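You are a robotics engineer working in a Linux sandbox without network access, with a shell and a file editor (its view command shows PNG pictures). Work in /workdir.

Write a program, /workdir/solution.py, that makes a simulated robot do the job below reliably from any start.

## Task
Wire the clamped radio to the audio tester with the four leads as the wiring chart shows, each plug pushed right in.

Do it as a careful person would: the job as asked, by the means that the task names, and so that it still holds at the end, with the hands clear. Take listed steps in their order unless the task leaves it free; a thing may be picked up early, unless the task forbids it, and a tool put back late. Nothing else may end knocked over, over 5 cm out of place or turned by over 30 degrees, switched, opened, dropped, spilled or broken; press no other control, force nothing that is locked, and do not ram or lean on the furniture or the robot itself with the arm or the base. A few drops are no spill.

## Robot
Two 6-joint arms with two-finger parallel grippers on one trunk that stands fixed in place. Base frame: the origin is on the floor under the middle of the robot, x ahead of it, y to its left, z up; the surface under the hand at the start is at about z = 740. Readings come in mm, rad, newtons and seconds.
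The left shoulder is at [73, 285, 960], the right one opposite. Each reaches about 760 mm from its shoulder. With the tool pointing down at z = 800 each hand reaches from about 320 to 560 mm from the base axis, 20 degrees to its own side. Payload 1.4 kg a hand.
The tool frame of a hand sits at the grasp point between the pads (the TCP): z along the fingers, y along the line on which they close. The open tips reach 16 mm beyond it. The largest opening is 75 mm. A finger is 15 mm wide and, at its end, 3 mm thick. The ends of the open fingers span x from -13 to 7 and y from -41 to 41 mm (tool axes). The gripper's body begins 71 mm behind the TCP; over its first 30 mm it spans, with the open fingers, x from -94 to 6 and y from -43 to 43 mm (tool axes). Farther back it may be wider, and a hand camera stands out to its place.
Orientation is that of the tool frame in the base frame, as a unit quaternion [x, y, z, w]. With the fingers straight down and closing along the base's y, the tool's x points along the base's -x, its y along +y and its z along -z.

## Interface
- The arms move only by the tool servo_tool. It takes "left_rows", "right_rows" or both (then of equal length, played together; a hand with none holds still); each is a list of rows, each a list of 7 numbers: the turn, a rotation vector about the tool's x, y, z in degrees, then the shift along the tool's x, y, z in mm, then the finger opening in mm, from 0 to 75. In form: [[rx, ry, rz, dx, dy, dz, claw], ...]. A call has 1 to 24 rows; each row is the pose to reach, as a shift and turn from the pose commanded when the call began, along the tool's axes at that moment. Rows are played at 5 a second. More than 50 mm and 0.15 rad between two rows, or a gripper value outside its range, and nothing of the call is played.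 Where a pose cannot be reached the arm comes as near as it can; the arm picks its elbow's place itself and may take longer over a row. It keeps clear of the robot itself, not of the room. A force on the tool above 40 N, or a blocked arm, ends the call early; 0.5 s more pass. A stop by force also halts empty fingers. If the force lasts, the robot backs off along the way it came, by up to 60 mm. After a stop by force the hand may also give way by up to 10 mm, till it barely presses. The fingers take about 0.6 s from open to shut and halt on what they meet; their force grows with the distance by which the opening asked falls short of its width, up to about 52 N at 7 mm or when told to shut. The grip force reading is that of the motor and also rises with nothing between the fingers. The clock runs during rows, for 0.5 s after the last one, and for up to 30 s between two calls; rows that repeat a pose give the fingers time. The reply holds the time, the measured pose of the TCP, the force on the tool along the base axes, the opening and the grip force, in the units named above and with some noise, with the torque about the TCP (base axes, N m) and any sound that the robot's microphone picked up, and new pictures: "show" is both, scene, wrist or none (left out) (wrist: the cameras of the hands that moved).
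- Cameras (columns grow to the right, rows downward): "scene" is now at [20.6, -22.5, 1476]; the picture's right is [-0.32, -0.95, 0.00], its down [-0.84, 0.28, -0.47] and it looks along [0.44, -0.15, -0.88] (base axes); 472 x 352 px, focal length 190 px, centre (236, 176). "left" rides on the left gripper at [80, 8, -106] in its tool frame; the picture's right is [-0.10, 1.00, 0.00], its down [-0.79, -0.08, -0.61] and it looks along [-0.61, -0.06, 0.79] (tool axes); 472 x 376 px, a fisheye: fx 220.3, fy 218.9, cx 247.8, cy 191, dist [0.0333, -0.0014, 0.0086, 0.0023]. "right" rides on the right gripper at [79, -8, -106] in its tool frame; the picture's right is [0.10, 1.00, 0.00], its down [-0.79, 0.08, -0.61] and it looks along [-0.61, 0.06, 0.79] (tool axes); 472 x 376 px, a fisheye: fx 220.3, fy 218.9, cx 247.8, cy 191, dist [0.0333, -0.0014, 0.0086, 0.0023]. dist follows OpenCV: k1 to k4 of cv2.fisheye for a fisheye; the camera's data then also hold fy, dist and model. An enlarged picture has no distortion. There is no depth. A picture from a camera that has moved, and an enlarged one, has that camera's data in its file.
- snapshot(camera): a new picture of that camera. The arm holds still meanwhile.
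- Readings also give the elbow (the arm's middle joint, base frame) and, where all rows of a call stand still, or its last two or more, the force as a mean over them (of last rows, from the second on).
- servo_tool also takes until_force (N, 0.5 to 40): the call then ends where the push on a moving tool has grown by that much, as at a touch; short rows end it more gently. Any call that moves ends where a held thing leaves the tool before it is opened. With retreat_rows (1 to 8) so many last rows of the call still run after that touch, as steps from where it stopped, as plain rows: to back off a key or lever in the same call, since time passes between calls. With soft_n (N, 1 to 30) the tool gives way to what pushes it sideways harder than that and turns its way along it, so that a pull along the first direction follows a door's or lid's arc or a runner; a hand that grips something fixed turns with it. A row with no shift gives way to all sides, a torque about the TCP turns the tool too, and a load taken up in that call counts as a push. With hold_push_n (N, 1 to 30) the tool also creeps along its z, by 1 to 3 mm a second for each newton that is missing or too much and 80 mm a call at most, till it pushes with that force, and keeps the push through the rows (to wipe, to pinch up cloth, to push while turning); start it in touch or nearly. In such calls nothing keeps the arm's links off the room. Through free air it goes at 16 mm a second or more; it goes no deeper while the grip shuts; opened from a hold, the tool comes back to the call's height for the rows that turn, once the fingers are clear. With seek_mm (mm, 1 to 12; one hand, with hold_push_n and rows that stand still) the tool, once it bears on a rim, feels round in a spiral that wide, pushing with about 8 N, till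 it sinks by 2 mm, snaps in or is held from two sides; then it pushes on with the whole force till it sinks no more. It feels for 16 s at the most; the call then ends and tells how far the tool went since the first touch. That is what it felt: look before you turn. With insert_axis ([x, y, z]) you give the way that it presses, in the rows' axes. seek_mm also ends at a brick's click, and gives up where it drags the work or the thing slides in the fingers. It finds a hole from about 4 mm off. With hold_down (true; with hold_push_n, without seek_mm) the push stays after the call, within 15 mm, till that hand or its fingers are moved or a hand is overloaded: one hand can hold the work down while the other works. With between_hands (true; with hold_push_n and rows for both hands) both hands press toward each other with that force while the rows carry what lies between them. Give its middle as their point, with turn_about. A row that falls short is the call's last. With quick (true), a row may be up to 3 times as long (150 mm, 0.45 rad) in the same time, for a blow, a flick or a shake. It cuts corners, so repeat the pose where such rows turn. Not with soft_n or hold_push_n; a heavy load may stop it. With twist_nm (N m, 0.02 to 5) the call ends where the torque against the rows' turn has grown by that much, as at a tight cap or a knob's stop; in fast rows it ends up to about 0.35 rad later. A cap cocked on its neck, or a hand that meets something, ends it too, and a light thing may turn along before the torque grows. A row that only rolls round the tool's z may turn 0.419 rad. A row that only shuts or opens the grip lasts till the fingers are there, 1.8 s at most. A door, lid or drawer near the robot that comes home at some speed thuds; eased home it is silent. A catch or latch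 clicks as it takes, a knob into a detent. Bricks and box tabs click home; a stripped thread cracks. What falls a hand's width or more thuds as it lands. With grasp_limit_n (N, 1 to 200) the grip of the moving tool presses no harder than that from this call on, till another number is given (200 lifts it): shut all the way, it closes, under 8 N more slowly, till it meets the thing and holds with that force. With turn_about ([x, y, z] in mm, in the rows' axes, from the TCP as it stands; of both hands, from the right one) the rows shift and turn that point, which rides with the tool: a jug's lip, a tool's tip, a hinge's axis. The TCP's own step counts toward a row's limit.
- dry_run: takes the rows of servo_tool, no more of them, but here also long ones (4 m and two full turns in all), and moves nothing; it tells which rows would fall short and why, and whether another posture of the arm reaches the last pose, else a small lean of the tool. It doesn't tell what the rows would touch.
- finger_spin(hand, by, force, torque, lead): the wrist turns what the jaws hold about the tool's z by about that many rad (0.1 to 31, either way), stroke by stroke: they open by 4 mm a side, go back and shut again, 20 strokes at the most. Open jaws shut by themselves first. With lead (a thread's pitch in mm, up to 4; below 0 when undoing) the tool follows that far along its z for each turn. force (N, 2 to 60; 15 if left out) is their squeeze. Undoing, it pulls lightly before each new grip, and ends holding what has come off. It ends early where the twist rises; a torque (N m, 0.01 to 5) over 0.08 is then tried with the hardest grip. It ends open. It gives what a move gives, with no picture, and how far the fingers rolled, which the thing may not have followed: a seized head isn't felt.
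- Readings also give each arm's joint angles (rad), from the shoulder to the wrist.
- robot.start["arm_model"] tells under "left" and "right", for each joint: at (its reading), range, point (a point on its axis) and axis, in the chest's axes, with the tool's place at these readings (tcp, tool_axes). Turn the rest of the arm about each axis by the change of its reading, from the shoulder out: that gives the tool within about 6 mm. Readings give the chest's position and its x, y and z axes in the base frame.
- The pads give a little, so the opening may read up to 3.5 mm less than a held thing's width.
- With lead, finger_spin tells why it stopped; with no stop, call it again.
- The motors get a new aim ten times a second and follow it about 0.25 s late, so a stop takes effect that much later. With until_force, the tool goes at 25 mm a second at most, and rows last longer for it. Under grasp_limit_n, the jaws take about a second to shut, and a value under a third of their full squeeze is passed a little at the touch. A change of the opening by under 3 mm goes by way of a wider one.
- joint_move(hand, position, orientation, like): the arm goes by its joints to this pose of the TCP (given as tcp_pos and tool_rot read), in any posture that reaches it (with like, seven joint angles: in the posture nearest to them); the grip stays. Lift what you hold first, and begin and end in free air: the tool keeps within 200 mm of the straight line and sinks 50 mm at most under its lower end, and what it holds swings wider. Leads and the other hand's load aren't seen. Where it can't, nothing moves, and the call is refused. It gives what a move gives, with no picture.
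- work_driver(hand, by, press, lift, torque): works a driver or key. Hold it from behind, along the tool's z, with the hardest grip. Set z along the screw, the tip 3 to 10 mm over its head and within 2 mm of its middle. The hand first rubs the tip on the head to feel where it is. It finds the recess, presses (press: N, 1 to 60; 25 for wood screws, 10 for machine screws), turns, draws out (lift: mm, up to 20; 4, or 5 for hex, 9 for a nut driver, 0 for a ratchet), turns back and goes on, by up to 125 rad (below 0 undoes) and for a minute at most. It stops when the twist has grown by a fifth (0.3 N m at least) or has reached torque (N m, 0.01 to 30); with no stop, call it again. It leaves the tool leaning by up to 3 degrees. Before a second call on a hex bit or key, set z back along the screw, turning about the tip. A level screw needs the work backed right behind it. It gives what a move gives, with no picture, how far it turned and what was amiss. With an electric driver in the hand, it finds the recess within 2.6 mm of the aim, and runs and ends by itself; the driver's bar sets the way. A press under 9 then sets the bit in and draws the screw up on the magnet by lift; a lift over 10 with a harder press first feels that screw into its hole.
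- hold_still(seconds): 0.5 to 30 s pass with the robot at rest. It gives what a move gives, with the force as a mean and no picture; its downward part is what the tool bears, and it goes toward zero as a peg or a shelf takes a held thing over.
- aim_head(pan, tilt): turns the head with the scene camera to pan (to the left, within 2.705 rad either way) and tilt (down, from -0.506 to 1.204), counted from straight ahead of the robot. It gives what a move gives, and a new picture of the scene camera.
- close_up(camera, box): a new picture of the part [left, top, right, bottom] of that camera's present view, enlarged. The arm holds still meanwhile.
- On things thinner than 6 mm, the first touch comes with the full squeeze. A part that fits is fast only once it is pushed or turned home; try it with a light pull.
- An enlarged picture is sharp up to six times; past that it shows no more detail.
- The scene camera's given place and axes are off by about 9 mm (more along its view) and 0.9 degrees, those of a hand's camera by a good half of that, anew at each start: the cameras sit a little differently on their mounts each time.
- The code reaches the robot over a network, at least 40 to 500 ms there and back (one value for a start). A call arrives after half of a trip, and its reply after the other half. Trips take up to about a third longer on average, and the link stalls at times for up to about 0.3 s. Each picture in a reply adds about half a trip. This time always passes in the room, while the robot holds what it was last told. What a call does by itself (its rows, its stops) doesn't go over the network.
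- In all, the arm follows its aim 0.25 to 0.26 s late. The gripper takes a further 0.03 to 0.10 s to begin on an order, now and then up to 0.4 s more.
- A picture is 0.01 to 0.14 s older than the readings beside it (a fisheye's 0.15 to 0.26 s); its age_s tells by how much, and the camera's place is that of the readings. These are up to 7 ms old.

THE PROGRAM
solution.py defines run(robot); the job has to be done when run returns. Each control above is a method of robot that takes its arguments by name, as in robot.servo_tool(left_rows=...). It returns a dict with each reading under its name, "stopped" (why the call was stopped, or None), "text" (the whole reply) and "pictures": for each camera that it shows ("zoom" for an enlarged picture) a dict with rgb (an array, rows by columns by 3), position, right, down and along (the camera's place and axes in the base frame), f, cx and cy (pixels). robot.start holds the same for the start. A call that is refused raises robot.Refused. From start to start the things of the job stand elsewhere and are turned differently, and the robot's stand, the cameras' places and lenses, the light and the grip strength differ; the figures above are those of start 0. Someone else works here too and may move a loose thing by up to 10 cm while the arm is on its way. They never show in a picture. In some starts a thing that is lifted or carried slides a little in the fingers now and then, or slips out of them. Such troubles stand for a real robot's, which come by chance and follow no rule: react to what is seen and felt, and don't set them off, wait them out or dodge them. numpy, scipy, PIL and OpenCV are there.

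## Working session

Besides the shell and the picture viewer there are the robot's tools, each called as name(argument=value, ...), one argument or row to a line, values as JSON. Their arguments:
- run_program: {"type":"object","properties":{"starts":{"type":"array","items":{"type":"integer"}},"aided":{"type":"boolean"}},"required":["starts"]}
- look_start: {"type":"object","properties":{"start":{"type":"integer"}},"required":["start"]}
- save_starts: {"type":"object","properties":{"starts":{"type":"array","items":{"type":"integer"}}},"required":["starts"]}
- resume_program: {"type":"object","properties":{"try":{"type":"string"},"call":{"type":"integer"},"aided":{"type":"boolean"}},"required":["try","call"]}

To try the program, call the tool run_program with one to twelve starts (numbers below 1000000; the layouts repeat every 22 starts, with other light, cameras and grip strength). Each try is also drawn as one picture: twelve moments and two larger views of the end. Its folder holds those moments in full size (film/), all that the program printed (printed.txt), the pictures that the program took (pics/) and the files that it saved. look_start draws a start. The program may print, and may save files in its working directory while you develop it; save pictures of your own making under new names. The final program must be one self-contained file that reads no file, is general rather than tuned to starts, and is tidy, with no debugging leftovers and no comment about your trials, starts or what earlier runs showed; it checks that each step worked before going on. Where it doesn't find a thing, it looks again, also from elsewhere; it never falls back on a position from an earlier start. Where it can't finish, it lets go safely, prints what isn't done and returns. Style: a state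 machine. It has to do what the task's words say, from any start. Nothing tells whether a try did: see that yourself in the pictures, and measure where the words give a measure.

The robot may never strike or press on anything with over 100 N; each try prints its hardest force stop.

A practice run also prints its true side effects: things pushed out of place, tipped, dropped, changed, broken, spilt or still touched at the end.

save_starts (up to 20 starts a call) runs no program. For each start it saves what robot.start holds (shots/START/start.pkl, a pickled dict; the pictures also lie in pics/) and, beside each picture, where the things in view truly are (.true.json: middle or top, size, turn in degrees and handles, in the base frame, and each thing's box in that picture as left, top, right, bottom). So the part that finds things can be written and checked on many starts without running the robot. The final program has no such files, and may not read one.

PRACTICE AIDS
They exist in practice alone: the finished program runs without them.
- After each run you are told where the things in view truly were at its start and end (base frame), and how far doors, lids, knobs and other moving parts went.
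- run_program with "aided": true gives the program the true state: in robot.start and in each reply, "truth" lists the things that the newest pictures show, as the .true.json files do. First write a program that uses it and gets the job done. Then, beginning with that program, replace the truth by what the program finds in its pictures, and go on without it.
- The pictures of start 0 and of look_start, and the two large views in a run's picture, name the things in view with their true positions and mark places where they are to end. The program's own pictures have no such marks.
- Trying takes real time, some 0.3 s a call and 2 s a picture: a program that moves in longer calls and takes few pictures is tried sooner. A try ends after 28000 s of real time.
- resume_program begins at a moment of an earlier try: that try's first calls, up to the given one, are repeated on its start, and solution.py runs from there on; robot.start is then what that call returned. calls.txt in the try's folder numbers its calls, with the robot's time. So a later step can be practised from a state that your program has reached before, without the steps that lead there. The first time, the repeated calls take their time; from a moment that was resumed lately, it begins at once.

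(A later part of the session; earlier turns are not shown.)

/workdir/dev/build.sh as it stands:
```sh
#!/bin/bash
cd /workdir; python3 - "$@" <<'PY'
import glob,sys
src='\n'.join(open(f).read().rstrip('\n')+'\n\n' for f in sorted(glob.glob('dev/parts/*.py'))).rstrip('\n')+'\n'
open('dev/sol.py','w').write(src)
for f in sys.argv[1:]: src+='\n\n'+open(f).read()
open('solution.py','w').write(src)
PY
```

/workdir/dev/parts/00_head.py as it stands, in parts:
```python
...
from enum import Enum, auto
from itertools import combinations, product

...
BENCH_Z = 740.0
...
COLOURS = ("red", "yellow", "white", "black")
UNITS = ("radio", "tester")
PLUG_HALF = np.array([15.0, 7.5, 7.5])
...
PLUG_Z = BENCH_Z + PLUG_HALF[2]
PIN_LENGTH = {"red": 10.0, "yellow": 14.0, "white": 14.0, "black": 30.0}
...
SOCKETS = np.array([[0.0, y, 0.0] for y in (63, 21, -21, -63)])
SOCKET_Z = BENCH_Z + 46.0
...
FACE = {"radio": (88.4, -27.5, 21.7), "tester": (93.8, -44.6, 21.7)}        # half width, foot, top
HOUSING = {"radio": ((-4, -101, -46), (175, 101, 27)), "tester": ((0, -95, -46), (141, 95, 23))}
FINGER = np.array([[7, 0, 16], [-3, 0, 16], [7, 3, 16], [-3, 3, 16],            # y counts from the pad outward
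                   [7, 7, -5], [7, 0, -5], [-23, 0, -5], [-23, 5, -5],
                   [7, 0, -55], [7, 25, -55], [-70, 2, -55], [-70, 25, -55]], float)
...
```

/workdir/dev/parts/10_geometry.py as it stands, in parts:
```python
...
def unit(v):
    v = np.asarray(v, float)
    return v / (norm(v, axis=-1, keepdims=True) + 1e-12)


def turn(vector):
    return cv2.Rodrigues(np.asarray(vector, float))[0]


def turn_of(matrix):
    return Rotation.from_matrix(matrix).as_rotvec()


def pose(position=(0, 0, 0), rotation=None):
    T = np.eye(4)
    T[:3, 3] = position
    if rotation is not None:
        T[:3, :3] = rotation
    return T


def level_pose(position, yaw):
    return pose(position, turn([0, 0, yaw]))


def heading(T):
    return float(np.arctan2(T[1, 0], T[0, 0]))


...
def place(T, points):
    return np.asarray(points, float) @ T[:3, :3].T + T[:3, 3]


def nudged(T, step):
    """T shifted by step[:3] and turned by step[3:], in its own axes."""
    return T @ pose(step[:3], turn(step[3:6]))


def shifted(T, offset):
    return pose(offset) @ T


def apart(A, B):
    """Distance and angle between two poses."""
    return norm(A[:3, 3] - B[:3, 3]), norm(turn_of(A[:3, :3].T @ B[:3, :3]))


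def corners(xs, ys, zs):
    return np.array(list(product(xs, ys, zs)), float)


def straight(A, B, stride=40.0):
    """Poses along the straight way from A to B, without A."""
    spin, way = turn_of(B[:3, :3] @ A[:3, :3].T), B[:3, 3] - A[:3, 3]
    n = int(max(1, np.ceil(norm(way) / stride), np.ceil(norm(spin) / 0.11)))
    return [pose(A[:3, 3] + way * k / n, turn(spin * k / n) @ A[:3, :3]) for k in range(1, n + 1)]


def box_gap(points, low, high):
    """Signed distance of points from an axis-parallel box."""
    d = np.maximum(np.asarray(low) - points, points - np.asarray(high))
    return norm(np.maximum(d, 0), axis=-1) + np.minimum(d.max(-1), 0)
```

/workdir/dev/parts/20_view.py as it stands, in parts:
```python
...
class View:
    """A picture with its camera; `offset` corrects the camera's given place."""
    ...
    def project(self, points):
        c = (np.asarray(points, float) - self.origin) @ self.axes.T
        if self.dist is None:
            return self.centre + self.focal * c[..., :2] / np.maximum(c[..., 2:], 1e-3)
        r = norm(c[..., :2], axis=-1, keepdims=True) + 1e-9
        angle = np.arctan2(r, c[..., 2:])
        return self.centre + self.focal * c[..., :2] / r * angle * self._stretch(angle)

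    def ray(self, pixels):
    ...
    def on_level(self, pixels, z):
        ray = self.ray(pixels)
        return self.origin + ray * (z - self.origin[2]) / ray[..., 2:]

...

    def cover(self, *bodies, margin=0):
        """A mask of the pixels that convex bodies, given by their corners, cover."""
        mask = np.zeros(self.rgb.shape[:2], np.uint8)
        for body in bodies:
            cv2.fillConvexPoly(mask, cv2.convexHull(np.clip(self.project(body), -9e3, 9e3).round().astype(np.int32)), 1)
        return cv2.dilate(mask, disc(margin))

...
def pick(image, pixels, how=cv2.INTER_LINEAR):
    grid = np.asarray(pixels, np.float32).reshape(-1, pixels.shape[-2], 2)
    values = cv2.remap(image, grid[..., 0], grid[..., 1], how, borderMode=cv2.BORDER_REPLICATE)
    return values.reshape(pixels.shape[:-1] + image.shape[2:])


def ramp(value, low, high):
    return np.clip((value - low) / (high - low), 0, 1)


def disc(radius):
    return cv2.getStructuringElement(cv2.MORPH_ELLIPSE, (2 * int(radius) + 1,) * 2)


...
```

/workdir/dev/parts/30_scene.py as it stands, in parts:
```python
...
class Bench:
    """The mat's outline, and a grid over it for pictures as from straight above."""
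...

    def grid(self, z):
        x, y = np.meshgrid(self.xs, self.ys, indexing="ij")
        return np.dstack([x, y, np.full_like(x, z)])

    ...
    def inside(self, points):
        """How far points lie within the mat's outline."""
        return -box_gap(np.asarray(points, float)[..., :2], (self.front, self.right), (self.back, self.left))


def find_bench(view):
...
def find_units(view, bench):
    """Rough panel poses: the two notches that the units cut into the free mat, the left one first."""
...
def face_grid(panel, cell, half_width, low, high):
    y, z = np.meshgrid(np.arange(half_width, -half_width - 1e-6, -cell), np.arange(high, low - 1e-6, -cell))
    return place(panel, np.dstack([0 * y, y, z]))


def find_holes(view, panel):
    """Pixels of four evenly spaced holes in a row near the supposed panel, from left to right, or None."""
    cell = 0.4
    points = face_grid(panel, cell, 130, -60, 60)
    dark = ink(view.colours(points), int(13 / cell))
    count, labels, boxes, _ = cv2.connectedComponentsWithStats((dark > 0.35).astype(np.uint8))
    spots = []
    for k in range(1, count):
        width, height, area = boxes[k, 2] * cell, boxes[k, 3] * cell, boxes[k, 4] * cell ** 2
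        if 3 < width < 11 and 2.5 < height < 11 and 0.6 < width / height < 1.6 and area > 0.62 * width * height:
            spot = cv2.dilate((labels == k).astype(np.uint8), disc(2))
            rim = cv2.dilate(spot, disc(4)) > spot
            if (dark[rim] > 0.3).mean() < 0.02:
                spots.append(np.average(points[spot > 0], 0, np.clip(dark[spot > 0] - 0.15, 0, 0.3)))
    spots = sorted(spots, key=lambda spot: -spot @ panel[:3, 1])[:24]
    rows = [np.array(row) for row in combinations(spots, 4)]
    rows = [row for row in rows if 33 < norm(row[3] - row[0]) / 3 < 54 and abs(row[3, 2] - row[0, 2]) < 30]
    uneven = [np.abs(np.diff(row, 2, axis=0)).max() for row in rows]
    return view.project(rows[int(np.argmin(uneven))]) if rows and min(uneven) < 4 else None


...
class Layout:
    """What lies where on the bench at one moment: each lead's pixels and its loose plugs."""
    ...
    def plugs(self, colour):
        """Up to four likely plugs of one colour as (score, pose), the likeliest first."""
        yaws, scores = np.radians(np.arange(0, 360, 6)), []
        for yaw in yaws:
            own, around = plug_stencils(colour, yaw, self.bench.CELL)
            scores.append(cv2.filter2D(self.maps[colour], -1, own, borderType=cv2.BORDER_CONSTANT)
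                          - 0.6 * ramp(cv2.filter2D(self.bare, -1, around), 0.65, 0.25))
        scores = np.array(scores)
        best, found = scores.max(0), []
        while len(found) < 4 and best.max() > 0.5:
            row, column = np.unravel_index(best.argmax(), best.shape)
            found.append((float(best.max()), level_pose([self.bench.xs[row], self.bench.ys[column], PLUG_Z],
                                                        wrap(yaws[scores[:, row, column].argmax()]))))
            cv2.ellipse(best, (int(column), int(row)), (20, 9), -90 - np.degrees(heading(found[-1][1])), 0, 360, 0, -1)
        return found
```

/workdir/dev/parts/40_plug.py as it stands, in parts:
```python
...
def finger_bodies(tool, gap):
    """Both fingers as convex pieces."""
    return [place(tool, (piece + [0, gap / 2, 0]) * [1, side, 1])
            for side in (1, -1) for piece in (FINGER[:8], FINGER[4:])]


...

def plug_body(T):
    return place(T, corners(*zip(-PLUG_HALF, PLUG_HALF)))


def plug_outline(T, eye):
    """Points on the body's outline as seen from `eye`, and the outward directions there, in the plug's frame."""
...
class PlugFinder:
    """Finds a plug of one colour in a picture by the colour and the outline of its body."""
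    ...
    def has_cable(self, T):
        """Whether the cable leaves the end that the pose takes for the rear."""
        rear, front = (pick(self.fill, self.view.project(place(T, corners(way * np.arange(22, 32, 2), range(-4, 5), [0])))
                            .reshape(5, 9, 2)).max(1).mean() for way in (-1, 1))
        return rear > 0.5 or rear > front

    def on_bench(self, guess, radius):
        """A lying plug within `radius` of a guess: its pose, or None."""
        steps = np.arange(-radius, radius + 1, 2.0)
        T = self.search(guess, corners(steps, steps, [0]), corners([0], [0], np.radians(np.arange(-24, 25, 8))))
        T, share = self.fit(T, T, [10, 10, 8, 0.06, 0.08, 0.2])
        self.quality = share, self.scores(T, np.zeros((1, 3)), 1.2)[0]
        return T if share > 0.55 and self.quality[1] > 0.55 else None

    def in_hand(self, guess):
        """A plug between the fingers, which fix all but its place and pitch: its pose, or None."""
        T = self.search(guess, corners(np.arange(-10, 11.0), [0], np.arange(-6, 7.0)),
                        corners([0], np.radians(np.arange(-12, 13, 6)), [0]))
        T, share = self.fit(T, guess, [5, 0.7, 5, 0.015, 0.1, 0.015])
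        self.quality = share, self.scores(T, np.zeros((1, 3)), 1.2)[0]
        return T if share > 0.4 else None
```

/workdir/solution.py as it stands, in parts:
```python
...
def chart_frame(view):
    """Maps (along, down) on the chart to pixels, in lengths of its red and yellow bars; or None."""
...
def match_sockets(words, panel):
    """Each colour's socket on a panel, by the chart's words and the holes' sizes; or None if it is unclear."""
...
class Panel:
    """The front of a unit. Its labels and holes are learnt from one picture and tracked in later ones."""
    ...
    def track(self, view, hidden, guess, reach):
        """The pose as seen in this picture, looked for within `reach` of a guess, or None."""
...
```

View /workdir/tmp/a.png

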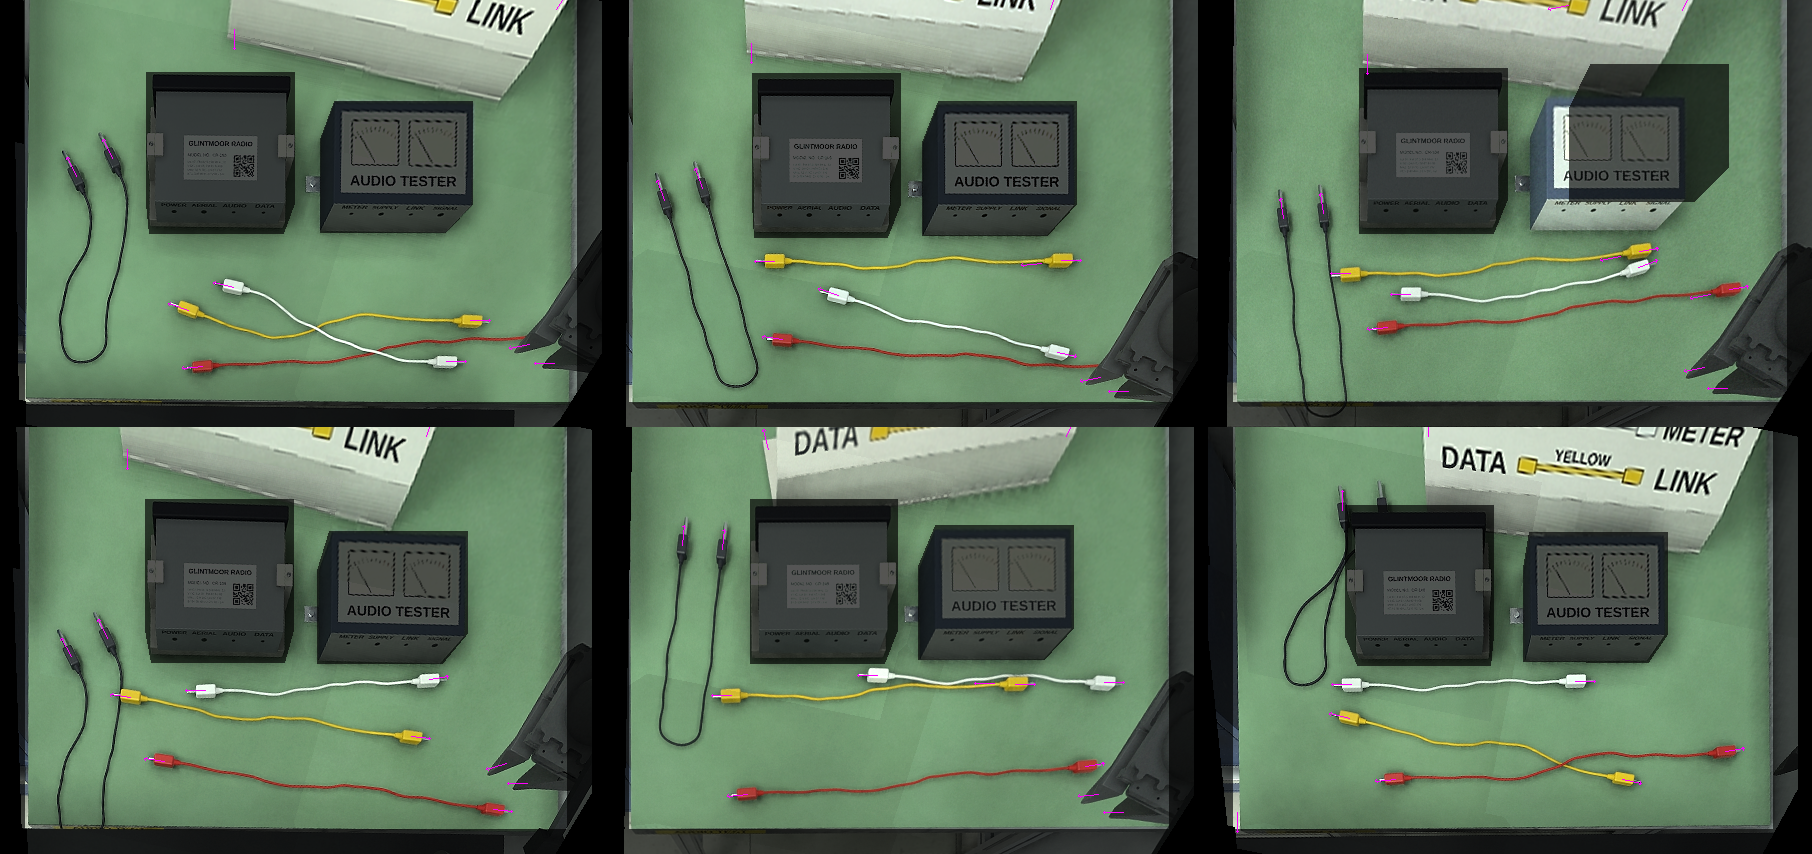

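```bash
cd /workdir; python3 - <<'EOF'
p='/workdir/dev/parts/30_scene.py'; s=open(p).read()
s=s.replace("face_grid(panel, cell, 130, -60, 60)","face_grid(panel, cell, 135, -85, 85)")
s=s.replace("best.max() > 0.5:","best.max() > 0.62:")
s+='''
    def room(self, colour):
        """For each cell, its distance from the other leads."""
        others = sum(self.maps[other] for other in COLOURS if other != colour) > 0.5
        others = cv2.morphologyEx(others.astype(np.uint8), cv2.MORPH_OPEN, np.ones((2, 2), np.uint8))
        return cv2.distanceTransform(1 - others, cv2.DIST_L2, 3) * self.bench.CELL

    def at(self, cells, points):
        return pick(cells, self.bench.cells(np.atleast_2d(points)))

    def strand(self, colour, start):
        """The points of a lead that hang together with the one nearest to `start`, and how far along it each lies."""
        lead = (self.maps[colour] > 0.4).astype(np.uint8)
        _, labels, boxes, _ = cv2.connectedComponentsWithStats(cv2.dilate(lead, disc(3)))
        bridged = ((boxes[labels, 2:4].max(-1) * self.bench.CELL > 60) & (labels > 0)).astype(np.uint8)
        cells = np.argwhere(lead & bridged)
        points = self.bench.grid(PLUG_Z)[tuple(cells.T)]
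        along, front = np.full(lead.shape, np.inf), np.zeros_like(lead)
        if len(cells):
            front[tuple(cells[norm(points[:, :2] - start[:2], axis=1).argmin()])] = 1
        for step in range(300):
            along[(front > 0) & np.isinf(along)] = 2 * step * self.bench.CELL
            front = cv2.dilate(front, disc(2)) & bridged
        along = along[tuple(cells.T)]
        return points[np.isfinite(along)], along[np.isfinite(along)]
'''
open(p,'w').write(s)
p='/workdir/dev/parts/20_view.py'; s=open(p).read()
s=s.replace('''    def cover(self''','''    def frame(self, points):
        """The box of pixels around these points, for an enlarged picture."""
        pixels = self.project(points)
        low = np.clip(pixels.min(0), 0, self.size - 24)
        return [int(v) for v in (*low, *np.clip(pixels.max(0) + 1, low + 24, self.size))]

    def cover(self''')
open(p,'w').write(s)
p='/workdir/dev/parts/10_geometry.py'; s=open(p).read()
s=s.replace('''def straight(A, B''','''def cuboid(T, low, high):
    return place(T, corners(*zip(low, high)))


def lattice(low, high, step=12.0):
    return corners(*[np.linspace(a, b, int((b - a) / step) + 2) for a, b in zip(low, high)])


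def straight(A, B''')
s=s.replace('''def box_gap(''','''def through(*poses, stride=40.0):
    return [T for A, B in zip(poses, poses[1:]) for T in straight(A, B, stride)]


def box_gap(''')
open(p,'w').write(s)
p='/workdir/dev/parts/40_plug.py'; s=open(p).read()
s=s.replace('''def plug_body(T):
    return place(T, corners(*zip(-PLUG_HALF, PLUG_HALF)))


''','')
open(p,'w').write(s)
EOF
cat > dev/parts/50_arm.py <<'EOF'
# ---------------------------------------------------------------- arms

class Interrupted(Exception):
    """A move ended early, or has no way."""


class Arm:
    """One arm. Its joints are soft, so the pose that it aims at and the pose that it reads are kept apart."""
    JOINTS = [0, 1, 3, 4, 5, 6]
    STIFFNESS = np.array([80e3, 80e3, 80e3, 10e3, 10e3, 10e3])          # N mm per rad
    WORKING = np.array([0.3, 0.5, 1.5, 1.0, 1.57, 0.0])
    FOLDED = np.array([-0.5, -0.5, 2.2, 1.2, 1.57, 0.0])

    def __init__(self, robot, side):
        self.robot, self.side = robot, side
        model, chest = robot.start["arm_model"][side], np.array(robot.start["chest position"])
        self.zero, self.limits = np.array(model["at"])[self.JOINTS], np.array(model["range"])[self.JOINTS]
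        self.pivots, self.axes = np.array(model["point"])[self.JOINTS] + chest, unit(model["axis"])[self.JOINTS]
        self.zero_pose = pose(model["tcp"] + chest, Rotation.from_matrix(np.array(model["tool_axes"]).T).as_matrix())
        self._read(robot.start)
        self.aim, self.opening = self.tool, float(np.clip(self.gap, 0, 75))
        self.lens, self.lens_tool = View(robot.start["pictures"][side]), self.tool
        self.camera_offset = None
        self.rest = self.FOLDED.copy()
        self.snaps = 0

    def _read(self, reply):
        side = self.side
        self.tool = pose(reply[f"{side}_tcp_pos"], Rotation.from_quat(reply[f"{side}_tool_rot"]).as_matrix())
        self.joints = np.array(reply[f"{side}_joint angles"])[self.JOINTS]
        self.gap = reply[f"{side}_finger_gap"]

    def forward(self, joints):
        """The tool's pose at these joint angles, and its Jacobian."""
        T, pivots, axes = np.eye(4), [], []
        for pivot, axis, angle in zip(self.pivots, self.axes, joints - self.zero):
            pivots.append(place(T, pivot))
            axes.append(T[:3, :3] @ axis)
            rotation = turn(axis * angle)
            T = T @ pose(pivot - rotation @ pivot, rotation)
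        T = T @ self.zero_pose
        return T, np.vstack([np.cross(axes, T[:3, 3] - np.array(pivots)).T, np.transpose(axes)])

    def solve(self, T, margin=0.0):
        """Joint angles that reach T and keep `margin` from their limits and from a straight elbow, or None."""
        low, high = self.limits[:, 0] + margin, self.limits[:, 1] - margin
        low[2] = 0.3 + 3 * margin
        joints, weights = self.WORKING, np.array([1, 1, 1, 200, 200, 200])
        for _ in range(30):
            there, jacobian = self.forward(joints)
            error = weights * np.r_[T[:3, 3] - there[:3, 3], turn_of(T[:3, :3] @ there[:3, :3].T)]
            if norm(error) < 0.05:
                return joints
            jacobian = jacobian * weights[:, None]
            step = np.linalg.solve(jacobian.T @ jacobian + 4 * np.eye(6), jacobian.T @ error)
            joints = np.clip(joints + step * min(1, 0.5 / np.abs(step).max()), low, high)
        return None

    def reaches(self, *poses):
        return all(self.solve(T, 0.1) is not None for T in poses)

    def points(self, gap):
        """Points that fill the fingers, the gripper's body, the camera and the wrist, in the tool frame."""
        fingers = [lattice([np.interp(z, [-55, 16], [-70, -3]), 0, z], [7, np.interp(z, [-55, -5, 16], [25, 7, 3]), z])
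                   for z in np.linspace(-66, 16, 9)]
        finger = np.vstack(fingers) + [0, gap / 2, 0]
        camera = place(inv(self.lens_tool), self.lens.origin) + [5, 0, -6]
        return np.vstack([finger, finger * [1, -1, 1], lattice([-94, -43, -101], [6, 43, -71]),
                          lattice(camera - 22, camera + 22), lattice([-85, -48, -240], [5, 48, -101], 30)])

    def play(self, poses, opening=None, **options):
        """Aims at these poses in turn. Raises Interrupted at a stop that was not asked for."""
        self.opening = self.opening if opening is None else float(opening)
        for first in range(0, len(poses), 24):
            part = poses[first:first + 24]
            steps = [inv(self.aim) @ T for T in part]
            rows = [np.r_[np.degrees(turn_of(D[:3, :3])), D[:3, 3], self.opening].tolist() for D in steps]
            reply = self.robot.servo_tool(**{f"{self.side}_rows": rows}, **options)
            self._read(reply)
            self.snaps += "snap" in str(reply.get("heard"))
            self.aim = self.tool if reply["stopped"] else part[-1]
            if reply["stopped"] and "until_force" not in options:
                raise Interrupted(reply["stopped"])

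    def go(self, *poses, opening=None, stride=30.0):
        self.play(through(self.aim, *poses, stride=stride), opening)

    def grip(self, opening):
        self.play([self.aim] * 2, opening)

    def swing(self, joints, opening=None):
        """Goes to these joint angles by turning the joints evenly."""
        start = self.solve(self.aim)
        start = self.joints if start is None else start
        count = int(np.abs(joints - start).sum() / 0.12) + 2
        self.play(through(self.aim, *[self.forward(q)[0] for q in np.linspace(start, joints, count)[1:]], stride=45), opening)

    def travel(self, T, opening=None):
        """Goes to T in a straight line if the arm can follow one, else by its joints."""
        if all(self.solve(X) is not None for X in straight(self.aim, T)):
            self.go(T, opening=opening)
        elif self.solve(T) is not None:
            self.swing(self.solve(T), opening)
        else:
            raise Interrupted("out of reach")

    def corrected(self, T):
        """The aim that brings the tool to T, given how it trails its aim now."""
        return pose(self.aim[:3, 3] + T[:3, 3] - self.tool[:3, 3], T[:3, :3] @ self.tool[:3, :3].T @ self.aim[:3, :3])

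    def pressing(self, T, point, force):
        """The aim that bends the joints just so that the tool, held at T, bears on `point` with this force."""
        joints = self.solve(T)
        if joints is None:
            raise Interrupted("out of reach")
        torques = self.forward(joints)[1].T @ np.r_[force, np.cross(point - T[:3, 3], force)]
        return self.forward(np.clip(joints + torques / self.STIFFNESS, *self.limits.T))[0]

    def look(self, points):
        """An enlarged picture of these points from the hand's camera."""
        offset = np.zeros(3) if self.camera_offset is None else self.camera_offset
        box = self.lens.frame(place(self.lens_tool, place(inv(self.tool), points) - offset))
        reply = self.robot.close_up(camera=self.side, box=box)
        self._read(reply)
        return View(reply["pictures"]["zoom"], self.tool[:3, :3] @ offset)

    def fingers(self):
        return finger_bodies(self.tool, self.gap)


def leaning(lean, roll=0.0):
    """The tool's axes in a plug's frame: fingers down, tipped toward the pin by `lean` and rolled about it."""
    return turn([roll, 0, 0]) @ turn([0, -lean, 0]) @ np.diag([-1.0, 1.0, -1.0])


def holding(lean, roll=0.0):
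    """The tool's pose in the frame of a plug that it grips: above cables on the mat, and short of the plug's front."""
    axes = leaning(lean)
    heel, toe = axes @ FINGER[0], axes @ FINGER[1]
    ahead = min(4.0, 8.5 - 24.5 * np.tan(np.radians(43) - lean))
    return pose(rotation=turn([roll, 0, 0])) @ pose([ahead - toe[0], 0, 4.3 - PLUG_HALF[2] - heel[2]], axes)
EOF
cat > dev/parts/60_plan.py <<'EOF'
# ---------------------------------------------------------------- what to do next

@dataclass
class Job:
    """Take the plug that lies at `plug` to a unit's socket, or, without a unit, lay it down at `spot`."""
    cost: float
    colour: str
    arm: Arm
    plug: np.ndarray
    hold: np.ndarray
    unit: str = None
    spot: np.ndarray = None


@dataclass
class Tug:
    """Pinch a cable with the tool at `pinch` and draw it to `end`, to bring its plug within reach."""
    cost: float
    colour: str
    arm: Arm
    pinch: np.ndarray
    end: np.ndarray


class Workplace:
    """The bench, the units and the plugs that sit in them."""

    def __init__(self, bench, panels):
        self.bench, self.panels = bench, panels
        self.sockets = {}
        self.seated = set()

    @property
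    def face_x(self):
        return min(panel.pose[0, 3] for panel in self.panels.values())

    def in_socket(self, colour, name, short=0.0):
        """A plug's pose in its panel's frame when it is `short` of being right in."""
        return pose(SOCKETS[self.sockets[name][colour]] - [PLUG_HALF[0] + short, 0, 0])

    def socket(self, colour, name, short=0.0):
        return self.panels[name].pose @ self.in_socket(colour, name, short)

    def solids(self):
        """What stands on the bench, as boxes (pose, low corner, high corner); the last one holds the chart."""
        return ([(panel.pose, *HOUSING[name]) for name, panel in self.panels.items()]
                + [(self.socket(*end), (-28, -8, -8), (15, 8, 8)) for end in sorted(self.seated)]
                + [(self.panels["radio"].pose, (180, -520, -46), (420, 95, 320))])

    def clearance(self, points):
        """How far points keep from the solids, from what stands beside the bench and from the robot's stand."""
        gaps = [box_gap(place(inv(T), points), low, high).min() for T, low, high in self.solids()]
        return min(*gaps, points[:, 1].min() - self.bench.right + 30, self.bench.left + 40 - points[:, 1].max(),
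                   box_gap(points, (-500, -500, 0), (145, 500, 895)).min())


class Planner:
    """Chooses the next step from one layout."""
    HOLDS = sorted(((abs(lean - 33) / 25 + abs(roll) / 25, np.radians(lean), np.radians(roll))
                    for lean in range(20, 46, 5) for roll in range(-21, 22, 7)))

    def __init__(self, place_, layout, arms, failures, phantoms):
        self.place, self.layout, self.arms, self.failures = place_, layout, arms, failures
        self.loose = {colour: [(score, T) for score, T in layout.plugs(colour) if not any(
            kind == colour and norm(T[:3, 3] - spot) < 12 for kind, spot in phantoms)] for colour in COLOURS}

    def choose(self):
        """The cheapest step that brings an open end nearer to its socket, or None."""
        steps = []
        for colour in COLOURS:
            names = [name for name in UNITS if (colour, name) not in self.place.seated]
            plugs = sorted((T for _, T in self.loose[colour][:len(names)]), key=lambda T: -T[1, 3])
            if len(plugs) == 1 < len(names):
                middle = np.mean([panel.pose[1, 3] for panel in self.place.panels.values()])
                names = names[::1 if plugs[0][1, 3] > middle else -1]
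            for name, plug in zip(names, plugs + [None, None]):
                job = None if plug is None or self.failures[colour] % 3 == 2 else self.job(colour, name, plug)
                steps.append(job or (colour, plug, plugs))
        jobs = [step for step in steps if isinstance(step, Job)]
        best = min(jobs, key=lambda job: job.cost, default=None)
        for step in steps:
            if not isinstance(step, Job) and (best is None or best.cost > 3 + self.urgency(*step[:2])):
                best = self.tug(*step) or best
        return best

    def urgency(self, colour, plug):
        """Least for plugs that later ones would shut in: those close in front of the units."""
        cost = 1.5 * self.failures[colour] + 3
        if plug is not None:
            ys = [panel.pose[1, 3] for panel in self.place.panels.values()]
            gap = box_gap(plug[:2, 3], (self.place.face_x, min(ys) - 90), (np.inf, max(ys) + 90))
            cost -= 3 * ramp(gap, 200, 20) * (plug[0, 3] < self.place.face_x) * (colour != "black")
        return cost + (colour == "black")

    def holds(self, arm, plug):
        """The ways in which an arm can grip a lying plug, with their costs, the plainest first."""
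        points = arm.points(OPEN)
        for cost, lean, roll in self.HOLDS:
            tool = plug @ holding(lean, roll)
            clearance = min(self.place.clearance(place(tool, points)), 15)
            if clearance > 2 and arm.reaches(tool, shifted(tool, [0, 0, HOVER + 20])):
                yield cost + (15 - clearance) / 8, lean, roll

    def inserts(self, arm, colour, name, lean):
        return arm.reaches(*(self.place.socket(colour, name, short) @ holding(lean) for short in (-8, 90)))

    def job(self, colour, name, plug):
        room = self.layout.room(colour)
        covered = ramp(self.layout.at(room, place(plug, corners([-12, -4, 4, 12], [0], [0]))).min(), 9, 4)
        base = self.urgency(colour, plug) + 3 * covered
        direct, relayed = [], []
        for arm in self.arms:
            for cost, lean, roll in islice(self.holds(arm, plug), 8):
                if self.inserts(arm, colour, name, lean):
                    cost += 0.3 * (arm.side == ("left", "right")[name == "radio"])
                    direct.append(Job(base + cost, colour, arm, plug, holding(lean, roll), unit=name))
                else:
                    relayed.append(Job(base + cost + 1, colour, arm, plug, holding(lean, roll), spot=lean))
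        if direct:
            return min(direct, key=lambda job: job.cost)
        for job in sorted(relayed, key=lambda job: job.cost)[:1]:
            job.spot = self.relay_spot(colour, name, job.arm, job.spot, room)
            return None if job.spot is None else job
        return None

    def unhandiness(self, T, room):
        """How badly a plug would lie at T for picking it up."""
        bench, x = self.place.bench, T[0, 3]
        return (2 * ramp(self.layout.at(room, place(T, corners([-20, 0, 20], [0], [0]))).min(), 40, 8)
                + 3 * ramp(self.place.clearance(T[None, :3, 3]), 75, 20) + 3 * ramp(x, 520, 700)
                + 3 * ramp(bench.inside(T[:3, 3]), 85, 10) + 3 * ramp(abs(heading(T)), 1.6, 2.3))

    def relay_spot(self, colour, name, giver, lean, room):
        """A free place on the mat where one arm can lay a plug for the other."""
        taker = next(arm for arm in self.arms if arm is not giver)
        toward = np.sign(taker.pivots[0, 1])
        spots = [level_pose([x, y, PLUG_Z], toward * yaw) for yaw in (0.7, 0.3)
                 for x in np.arange(self.place.bench.front + 70, self.place.face_x - 30, 20) for y in range(-200, 201, 20)]
        for spot in sorted(spots, key=lambda T: self.unhandiness(T, room) + abs(T[1, 3]) / 400 - 0.2 * abs(heading(T)))[:80]:
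            tool = spot @ holding(lean)
            if self.place.clearance(place(tool, giver.points(OPEN))) > 12 and giver.reaches(tool) and all(
                    any(self.inserts(taker, colour, name, tip) for _, tip, _ in islice(self.holds(taker, near), 3))
                    for near in (nudged(spot, [0, 20 * way, 0, 0, 0, 0.3 * way]) for way in (1, -1))):
                return spot
        return None

    def tug(self, colour, plug, plugs):
        """A pull at the cable of a plug that cannot be gripped where it lies, or that is out of sight."""
        if plug is None:
            known = [T[:3, 3] for T in plugs] + [self.place.socket(*end, 40)[:3, 3] for end in self.place.seated if end[0] == colour]
            points, along = self.layout.strand(colour, known[0] if known else self.place.socket(colour, "radio", 150)[:3, 3])
            if not len(points):
                return None
            end = points[along.argmax()]
        else:
            end = place(plug, [-10, 0, 0])
        points, along = self.layout.strand(colour, end)
        if not len(points):
            return None
        room = self.layout.room(colour)
        costs = np.abs(along - 85) / 150 + 2 * ramp(self.layout.at(room, points), 32, 10) + 9 * (along < 45) + 9 * (along > 330)
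        tried = []
        for k in np.argsort(costs):
            if costs[k] > 8 or any(norm(points[k] - point) < 15 for point in tried):
                continue
            tried.append(points[k])
            near = points[norm(points - points[k], axis=1) < 14]
            way = np.linalg.svd(near - near.mean(0), full_matrices=False)[2][0]
            for arm, lean, sign in product(self.arms, (0.0, 0.25), (1, -1)):
                pinch = level_pose(near.mean(0), np.arctan2(*(sign * way[1::-1]))) @ pose([0, 0, 8.5], leaning(lean))
                if self.place.clearance(place(pinch, arm.points(PINCH_OPEN))) > 12 and arm.reaches(pinch, shifted(pinch, [0, 0, 90])):
                    pull = self.pull(arm, pinch, end, room)
                    if pull is not None:
                        return Tug(3 + self.urgency(colour, plug), colour, arm, pinch, shifted(pinch, pull))
        return None

    def pull(self, arm, pinch, end, room):
        """The shift of the pinched cable after which its trailing end lies best."""
        options = []
        for angle, length in product(np.radians(np.arange(0, 360, 20)), (90, 140, 200)):
            pull, hand, tail = length * np.array([np.cos(angle), np.sin(angle), 0]), pinch[:3, 3] * [1, 1, 0], end * [1, 1, 0]
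            slack = norm(tail - hand)
            for _ in range(10):
                hand = hand + pull / 10
                tail = hand + unit(tail - hand) * min(slack, norm(tail - hand))
            rest = level_pose(tail + [0, 0, PLUG_Z], np.arctan2(*(tail - hand)[1::-1]))
            if norm(tail[:2] - end[:2]) > 45 and self.place.bench.inside(hand) > 30:
                options.append((self.unhandiness(rest, room) + length / 300, tuple(pull)))
        for _, pull in sorted(options)[:20]:
            stops = [shifted(pinch, np.array(pull) * share) for share in (0.5, 1)]
            if arm.reaches(*stops) and all(self.place.clearance(place(T, arm.points(PINCH_OPEN))) > 12 for T in stops):
                return np.array(pull)
        return None
EOF
cat > dev/parts/70_machine.py <<'EOF'
# ---------------------------------------------------------------- the state machine

class State(Enum):
    SURVEY = auto()
    LEARN = auto()
    READ_CHART = auto()
    CHOOSE = auto()
    TUG = auto()
    GRASP = auto()
    RELAY = auto()
    CARRY = auto()
    LINE_UP = auto()
    ENTER = auto()
    PUSH = auto()
    RELEASE = auto()
    RECOVER = auto()
    FINISH = auto()
    DONE = auto()


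class Wiring:
    """Each state is the method of its name, which gives the next state."""
    HEAD_POSES = ((-0.2, 1.0), (-0.4, 0.9), (0.1, 0.9), (-0.2, 0.75))
    ROUNDS = 40

    def __init__(self, robot):
        self.robot = robot
        self.arms = [Arm(robot, side) for side in ("right", "left")]
        self.place = self.scene = self.job = self.grip = self.seen = self.miss = None
        self.scene_offset = np.zeros(3)
        self.failures = dict.fromkeys(COLOURS, 0)
        self.phantoms = []
        self.rounds = self.entries = self.snaps = 0

    def run(self):
        state = State.SURVEY
        while state is not State.DONE:
            try:
                state = getattr(self, state.name.lower())()
            except (Interrupted, self.robot.Refused) as trouble:
                print(f"{state.name}: {trouble}")
                self.rounds += 1
                state = State.DONE if state is State.FINISH else State.FINISH if self.rounds > self.ROUNDS else State.RECOVER

    # ---- helpers

    def scene_zoom(self, points):
        box = self.scene.frame(np.asarray(points) - self.scene_offset)
        return View(self.robot.close_up(camera="scene", box=box)["pictures"]["zoom"], self.scene_offset)

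    def park(self, arm):
        if apart(arm.tool, arm.forward(arm.rest)[0])[0] > 30:
            if arm.tool[2, 3] < TRAVEL_Z - 15:
                arm.go(*self.climb(arm))
            arm.swing(arm.rest)

    def climb(self, arm):
        """Aims that lift the hand to the travelling height, nearer to its shoulder where it must."""
        inward = unit((arm.pivots[0] - arm.aim[:3, 3]) * [1, 1, 0])
        tops = [shifted(arm.aim, inward * step + [0, 0, TRAVEL_Z - arm.aim[2, 3]]) for step in (0, 20, 40, 70)]
        return [next((T for T in tops if arm.solve(T) is not None), tops[-1])]

    def arrive(self, arm, T, opening):
        """Brings the empty hand to T from above."""
        if arm.tool[2, 3] < TRAVEL_Z - 15:
            arm.go(*self.climb(arm))
        inward = unit((arm.pivots[0] - T[:3, 3]) * [1, 1, 0])
        tops = (arm.solve(shifted(T, inward * step + [0, 0, max(0, TRAVEL_Z - T[2, 3])])) for step in (0, 20, 40, 70))
        top = next((joints for joints in tops if joints is not None), None)
        if top is None:
            raise Interrupted("out of reach")
        arm.swing(top, opening)
        arm.go(T)

    def lay_down(self, arm, spot):
        """Lowers the held plug onto the mat at `spot` and lets go of it."""
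        tool = spot @ inv(self.grip)
        arm.travel(shifted(tool, [0, 0, max(35, arm.aim[2, 3] - tool[2, 3])]))
        arm.go(shifted(tool, [0, 0, 18]))
        arm.play(straight(arm.aim, shifted(arm.aim, [0, 0, -28]), 4), until_force=3)
        arm.grip(OPEN + 6)
        self.grip = None

    def sight(self, reach=8):
        """Looks at the held plug and the panel. `miss` is where its tip is: depth in the socket, left, up."""
        arm, colour, name = self.job.arm, self.job.colour, self.job.unit
        panel, plug = self.place.panels[name], arm.tool @ self.grip
        half, foot, top = FACE[name]
        y = SOCKETS[self.place.sockets[name][colour], 1]
        window = corners([0], np.clip([y - 72, y + 72], -half - 6, half + 6), [-32, top + 8])
        body = cuboid(plug, -PLUG_HALF, PLUG_HALF)
        view = arm.look(np.vstack([place(self.seen, window), cuboid(plug, -PLUG_HALF - 6, PLUG_HALF + 6)]))
        pin = cuboid(plug, (15, -4, -4), (15 + PIN_LENGTH[colour], 4, 4))
        seen = panel.track(view, view.cover(*arm.fingers(), body, pin, margin=3), self.seen, reach)
        if seen is None:
            return None
        self.seen = seen
        tip = place(inv(seen @ self.place.in_socket(colour, name)) @ plug, [PLUG_HALF[0] + PIN_LENGTH[colour], 0, 0])
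        self.miss = tip - [PLUG_HALF[0], 0, 0]
        return view

    def tool_at(self, depth, aside=(0, 0)):
        """Where the tool must be, by the last sight, for the pin's tip to be at this depth in line with the socket."""
        socket = self.place.in_socket(self.job.colour, self.job.unit, PIN_LENGTH[self.job.colour] - depth)
        return self.seen @ socket @ pose([0, *aside]) @ inv(self.grip)

    def pushing(self, tool, force):
        return self.job.arm.pressing(tool, (tool @ self.grip)[:3, 3], force * self.seen[:3, 0])

    def measure_grip(self):
        """Finds the plug in the fingers and checks that it can be pushed home as it is held."""
        arm, guess = self.job.arm, self.job.arm.tool @ self.grip
        view = arm.look(cuboid(guess, -PLUG_HALF - 10, PLUG_HALF + [PIN_LENGTH[self.job.colour], 10, 10]))
        plug = PlugFinder(view, self.job.colour).in_hand(arm.tool @ self.grip)
        if plug is None:
            raise Interrupted("the plug is not seen in the fingers")
        self.grip = inv(arm.tool) @ plug
        fingers = place(inv(self.grip), arm.points(arm.gap))
        if fingers[fingers[:, 2] < 27, 0].max() > PLUG_HALF[0] - 1:
            raise Interrupted("the plug sits too far back in the fingers")

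    # ---- states

    def survey(self):
        """Folds the arms away and finds the bench and both rows of sockets."""
        for arm in self.arms:
            arm.swing(arm.rest, OPEN)
        for pan, tilt in self.HEAD_POSES:
            self.scene = View(self.robot.aim_head(pan=pan, tilt=tilt)["pictures"]["scene"])
            bench = find_bench(self.scene)
            if bench is None:
                continue
            panels = []
            for guess in find_units(self.scene_zoom(bench.part(0, 520, 0, 1)), bench):
                view = self.scene_zoom(cuboid(guess, (-30, -135, -45), (20, 135, 35)))
                holes = find_holes(view, guess)
                if holes is not None:
                    row = view.on_level(holes, SOCKET_Z)
                    panels.append(level_pose(row.mean(0), np.arctan2(*(row[0] - row[3])[1::-1]) - np.pi / 2))
            if len(panels) == 2:
                self.place = Workplace(bench, {name: Panel(name, T) for name, T in zip(UNITS, panels)})
                return State.LEARN
        print("The radio and the tester were not found.")
        return State.FINISH

    def calibrate(self, arm):
        """Finds where the hand's camera truly sits, from the fingertips against the mat."""
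        for x, y in product((150, 110), (40, 110, -30)):
            if arm.camera_offset is None:
                spot = [self.place.face_x - x, np.sign(arm.pivots[0, 1]) * (y + 60), TRAVEL_Z - 20]
                spot[1] = np.clip(spot[1], self.place.bench.right + 150, self.place.bench.left - 150)
                self.arrive(arm, pose(spot, leaning(0.0)), 55)
                view = arm.look(place(arm.tool, corners([7], [-45, 45], [-15, 35])))
                arm.camera_offset = camera_offset(view, arm.tool, arm.gap)
        if arm.camera_offset is None:
            raise Interrupted("the fingertips are not seen")

    def learn(self):
        """Looks at both panels from close by, and shifts the head's map to where the hand finds them."""
        arm, shifts = self.arms[0], []
        self.calibrate(arm)
        for panel in self.place.panels.values():
            rough = panel.pose
            for back, up in ((70, 72), (80, 90), (100, 95), (60, 105)):
                tool = panel.pose @ pose([-back, 0, up], leaning(0.7))
                arm.travel(tool, 75)
                view = arm.look(cuboid(panel.pose, (0, -120, -62), (0, 120, 36)))
                seen = panel.learn(view, view.cover(*arm.fingers(), margin=2))
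                if seen is not None:
                    away = panel.pose[:3, :3] @ seen[:3, :3].T @ (seen[:3, 3] - arm.tool[:3, 3])
                    panel.pose = pose([*(arm.tool[:3, 3] + away)[:2], SOCKET_Z], panel.pose[:3, :3])
                    shifts.append(panel.pose[:3, 3] - rough[:3, 3])
                    break
            else:
                print(f"The {panel.name}'s sockets were not made out.")
                return State.FINISH
        self.scene_offset = np.mean(shifts, 0)
        self.place.bench = self.place.bench.moved(self.scene_offset)
        for turned in np.arange(-0.5, -1.5, -0.1):
            joints = np.r_[turned, arm.FOLDED[1:]]
            if place(arm.forward(joints)[0], arm.points(OPEN))[:, 1].min() > self.place.bench.right:
                arm.rest = joints
        arm.opening = OPEN
        self.park(arm)
        return State.READ_CHART

    def read_chart(self):
        """Matches the words on the chart to the labels over the sockets."""
        behind = self.place.panels["radio"].pose
        for low, high in (((200, -480, 20), (340, 200, 300)), ((150, -600, 0), (400, 300, 350)),
                          ((220, -380, 40), (320, 100, 260))):
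            view = self.scene_zoom(cuboid(behind, low, high))
            frame = chart_frame(view)
            if frame is None:
                continue
            to_pixels, drop = frame
            rim = to_pixels(corners([-0.85, 1.85], [min(0, drop) - 0.4, max(0, drop) + 0.4], [0])[:, :2])
            words = read_chart(self.scene_zoom(view.origin + 800 * view.ray(rim)))
            sockets = words and {name: match_sockets(words, panel) for name, panel in self.place.panels.items()}
            if sockets and all(sockets.values()):
                self.place.sockets = sockets
                return State.CHOOSE
        print("The wiring chart could not be read.")
        return State.FINISH

    def observe(self):
        bench = self.place.bench
        views = [self.scene_zoom(bench.part(*part)) for part in ((0, 300, 0, 0.52), (0, 300, 0.48, 1))]
        if any(("black", name) not in self.place.seated for name in UNITS) or any(self.failures.values()):
            views.append(self.scene_zoom(bench.part(230, 560, 0, 0.52)))
        hands = [place(arm.tool, arm.points(arm.gap)) for arm in self.arms]
        return Layout(views, bench, [cuboid(*solid) for solid in self.place.solids()] + hands)

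    def choose(self):
        """Looks over the bench with the hands out of the way, and picks the next step."""
        for arm in self.arms:
            self.park(arm)
        self.rounds += 1
        if len(self.place.seated) == 2 * len(COLOURS) or self.rounds > self.ROUNDS:
            return State.FINISH
        self.job = Planner(self.place, self.observe(), self.arms, self.failures, self.phantoms).choose()
        if self.job is None:
            if not self.phantoms and not any(self.failures.values()):
                print("No way was found to the plugs that are left.")
                return State.FINISH
            self.phantoms, self.failures = [], dict.fromkeys(COLOURS, 0)
            return State.CHOOSE
        self.calibrate(self.job.arm)
        return State.TUG if isinstance(self.job, Tug) else State.GRASP

    def tug(self):
        arm, pinch = self.job.arm, self.job.pinch
        self.failures[self.job.colour] += self.failures[self.job.colour] % 3 == 2
        self.arrive(arm, shifted(pinch, [0, 0, 22]), PINCH_OPEN)
        arm.play(straight(arm.aim, arm.corrected(shifted(pinch, [0, 0, -16])), 4), until_force=4)
        arm.grip(0)
        if not 1 < arm.gap < 9:
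            raise Interrupted("no cable is between the fingers")
        arm.go(shifted(pinch, [0, 0, 16]), shifted(self.job.end, [0, 0, 16]), shifted(self.job.end, [0, 0, 5]), stride=15)
        arm.grip(OPEN)
        return State.CHOOSE

    def grasp(self):
        """Finds the plug with the hand's camera, lowers the fingers around it step by step and shuts them."""
        arm, colour, hold, plug = self.job.arm, self.job.colour, self.job.hold, self.job.plug
        self.arrive(arm, shifted(plug @ hold, [0, 0, HOVER]), OPEN)
        radius = 44
        for height in (16, 0, 0, 0, 0, None):
            finder = PlugFinder(arm.look(cuboid(plug, [-radius - 24, -radius - 16, -8], [radius + 20, radius + 16, 8])), colour)
            found = finder.on_bench(plug, radius)
            if radius > 20 and (found is None or not finder.has_cable(found)):
                self.phantoms.append((colour, self.job.plug[:3, 3]))
                return State.CHOOSE
            if found is None:
                raise Interrupted("the plug was lost from view")
            plug, radius = found, 12
            goal = level_pose(plug[:3, 3], heading(plug)) @ hold
            off = place(inv(plug), arm.tool[:3, 3]) - hold[:3, 3]
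            if (np.abs(off) < [2.5, 4, 1.5]).all() or height is None:
                break
            arm.go(arm.corrected(shifted(goal, [0, 0, height])), stride=12)
        if (np.abs(off) > [5, 6, 3.5]).any():
            raise Interrupted("the fingers do not get down to the plug")
        held = inv(arm.tool) @ plug
        self.grip = pose(held[:3, 3] * [1, 0, 1], turn([0, -np.arctan2(held[2, 0], held[0, 0]), 0]))
        arm.grip(0)
        if abs(arm.gap - 14.1) > 1.2:
            self.grip = None
            raise Interrupted("the fingers did not shut on the plug alone")
        away = min(0.0, self.place.face_x - 75 - plug[0, 3]) * (plug[0, 3] < self.place.face_x)
        arm.go(shifted(arm.aim, [0.3 * away, 0, 30]), shifted(arm.aim, [away, 0, CARRY_Z - PLUG_Z]), stride=20)
        return State.CARRY if self.job.unit else State.RELAY

    def relay(self):
        self.lay_down(self.job.arm, self.job.spot)
        return State.CHOOSE

    def carry(self):
        """Brings the plug before its socket, and finds both."""
        arm, colour, name = self.job.arm, self.job.colour, self.job.unit
        before = self.place.socket(colour, name, PIN_LENGTH[colour] + 32) @ inv(self.grip)
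        arm.travel(shifted(before, [-12, 0, CARRY_Z - SOCKET_Z]))
        arm.go(before)
        self.measure_grip()
        self.seen, self.entries = self.place.panels[name].pose, 0
        for lift in (0, 14, -22):
            if lift:
                arm.go(shifted(arm.aim, [0, 0, lift]))
            if self.sight(24):
                return State.LINE_UP
        raise Interrupted("the panel is not recognised")

    def line_up(self):
        """Nears the socket in steps, each corrected by a picture, till the tip is just before the hole."""
        arm = self.job.arm
        for _ in range(9):
            gap, off = -self.miss[0], norm(self.miss[1:] - [0, 0.3])
            if 1.5 < gap < 8 and off < 1.2:
                return State.ENTER
            aim = arm.corrected(self.tool_at(-14 if gap > 22 else -5, (0, 0.3)))
            arm.go(*([] if gap > 10 else [shifted(aim, -9 * self.seen[:3, 0])]), aim, stride=6)
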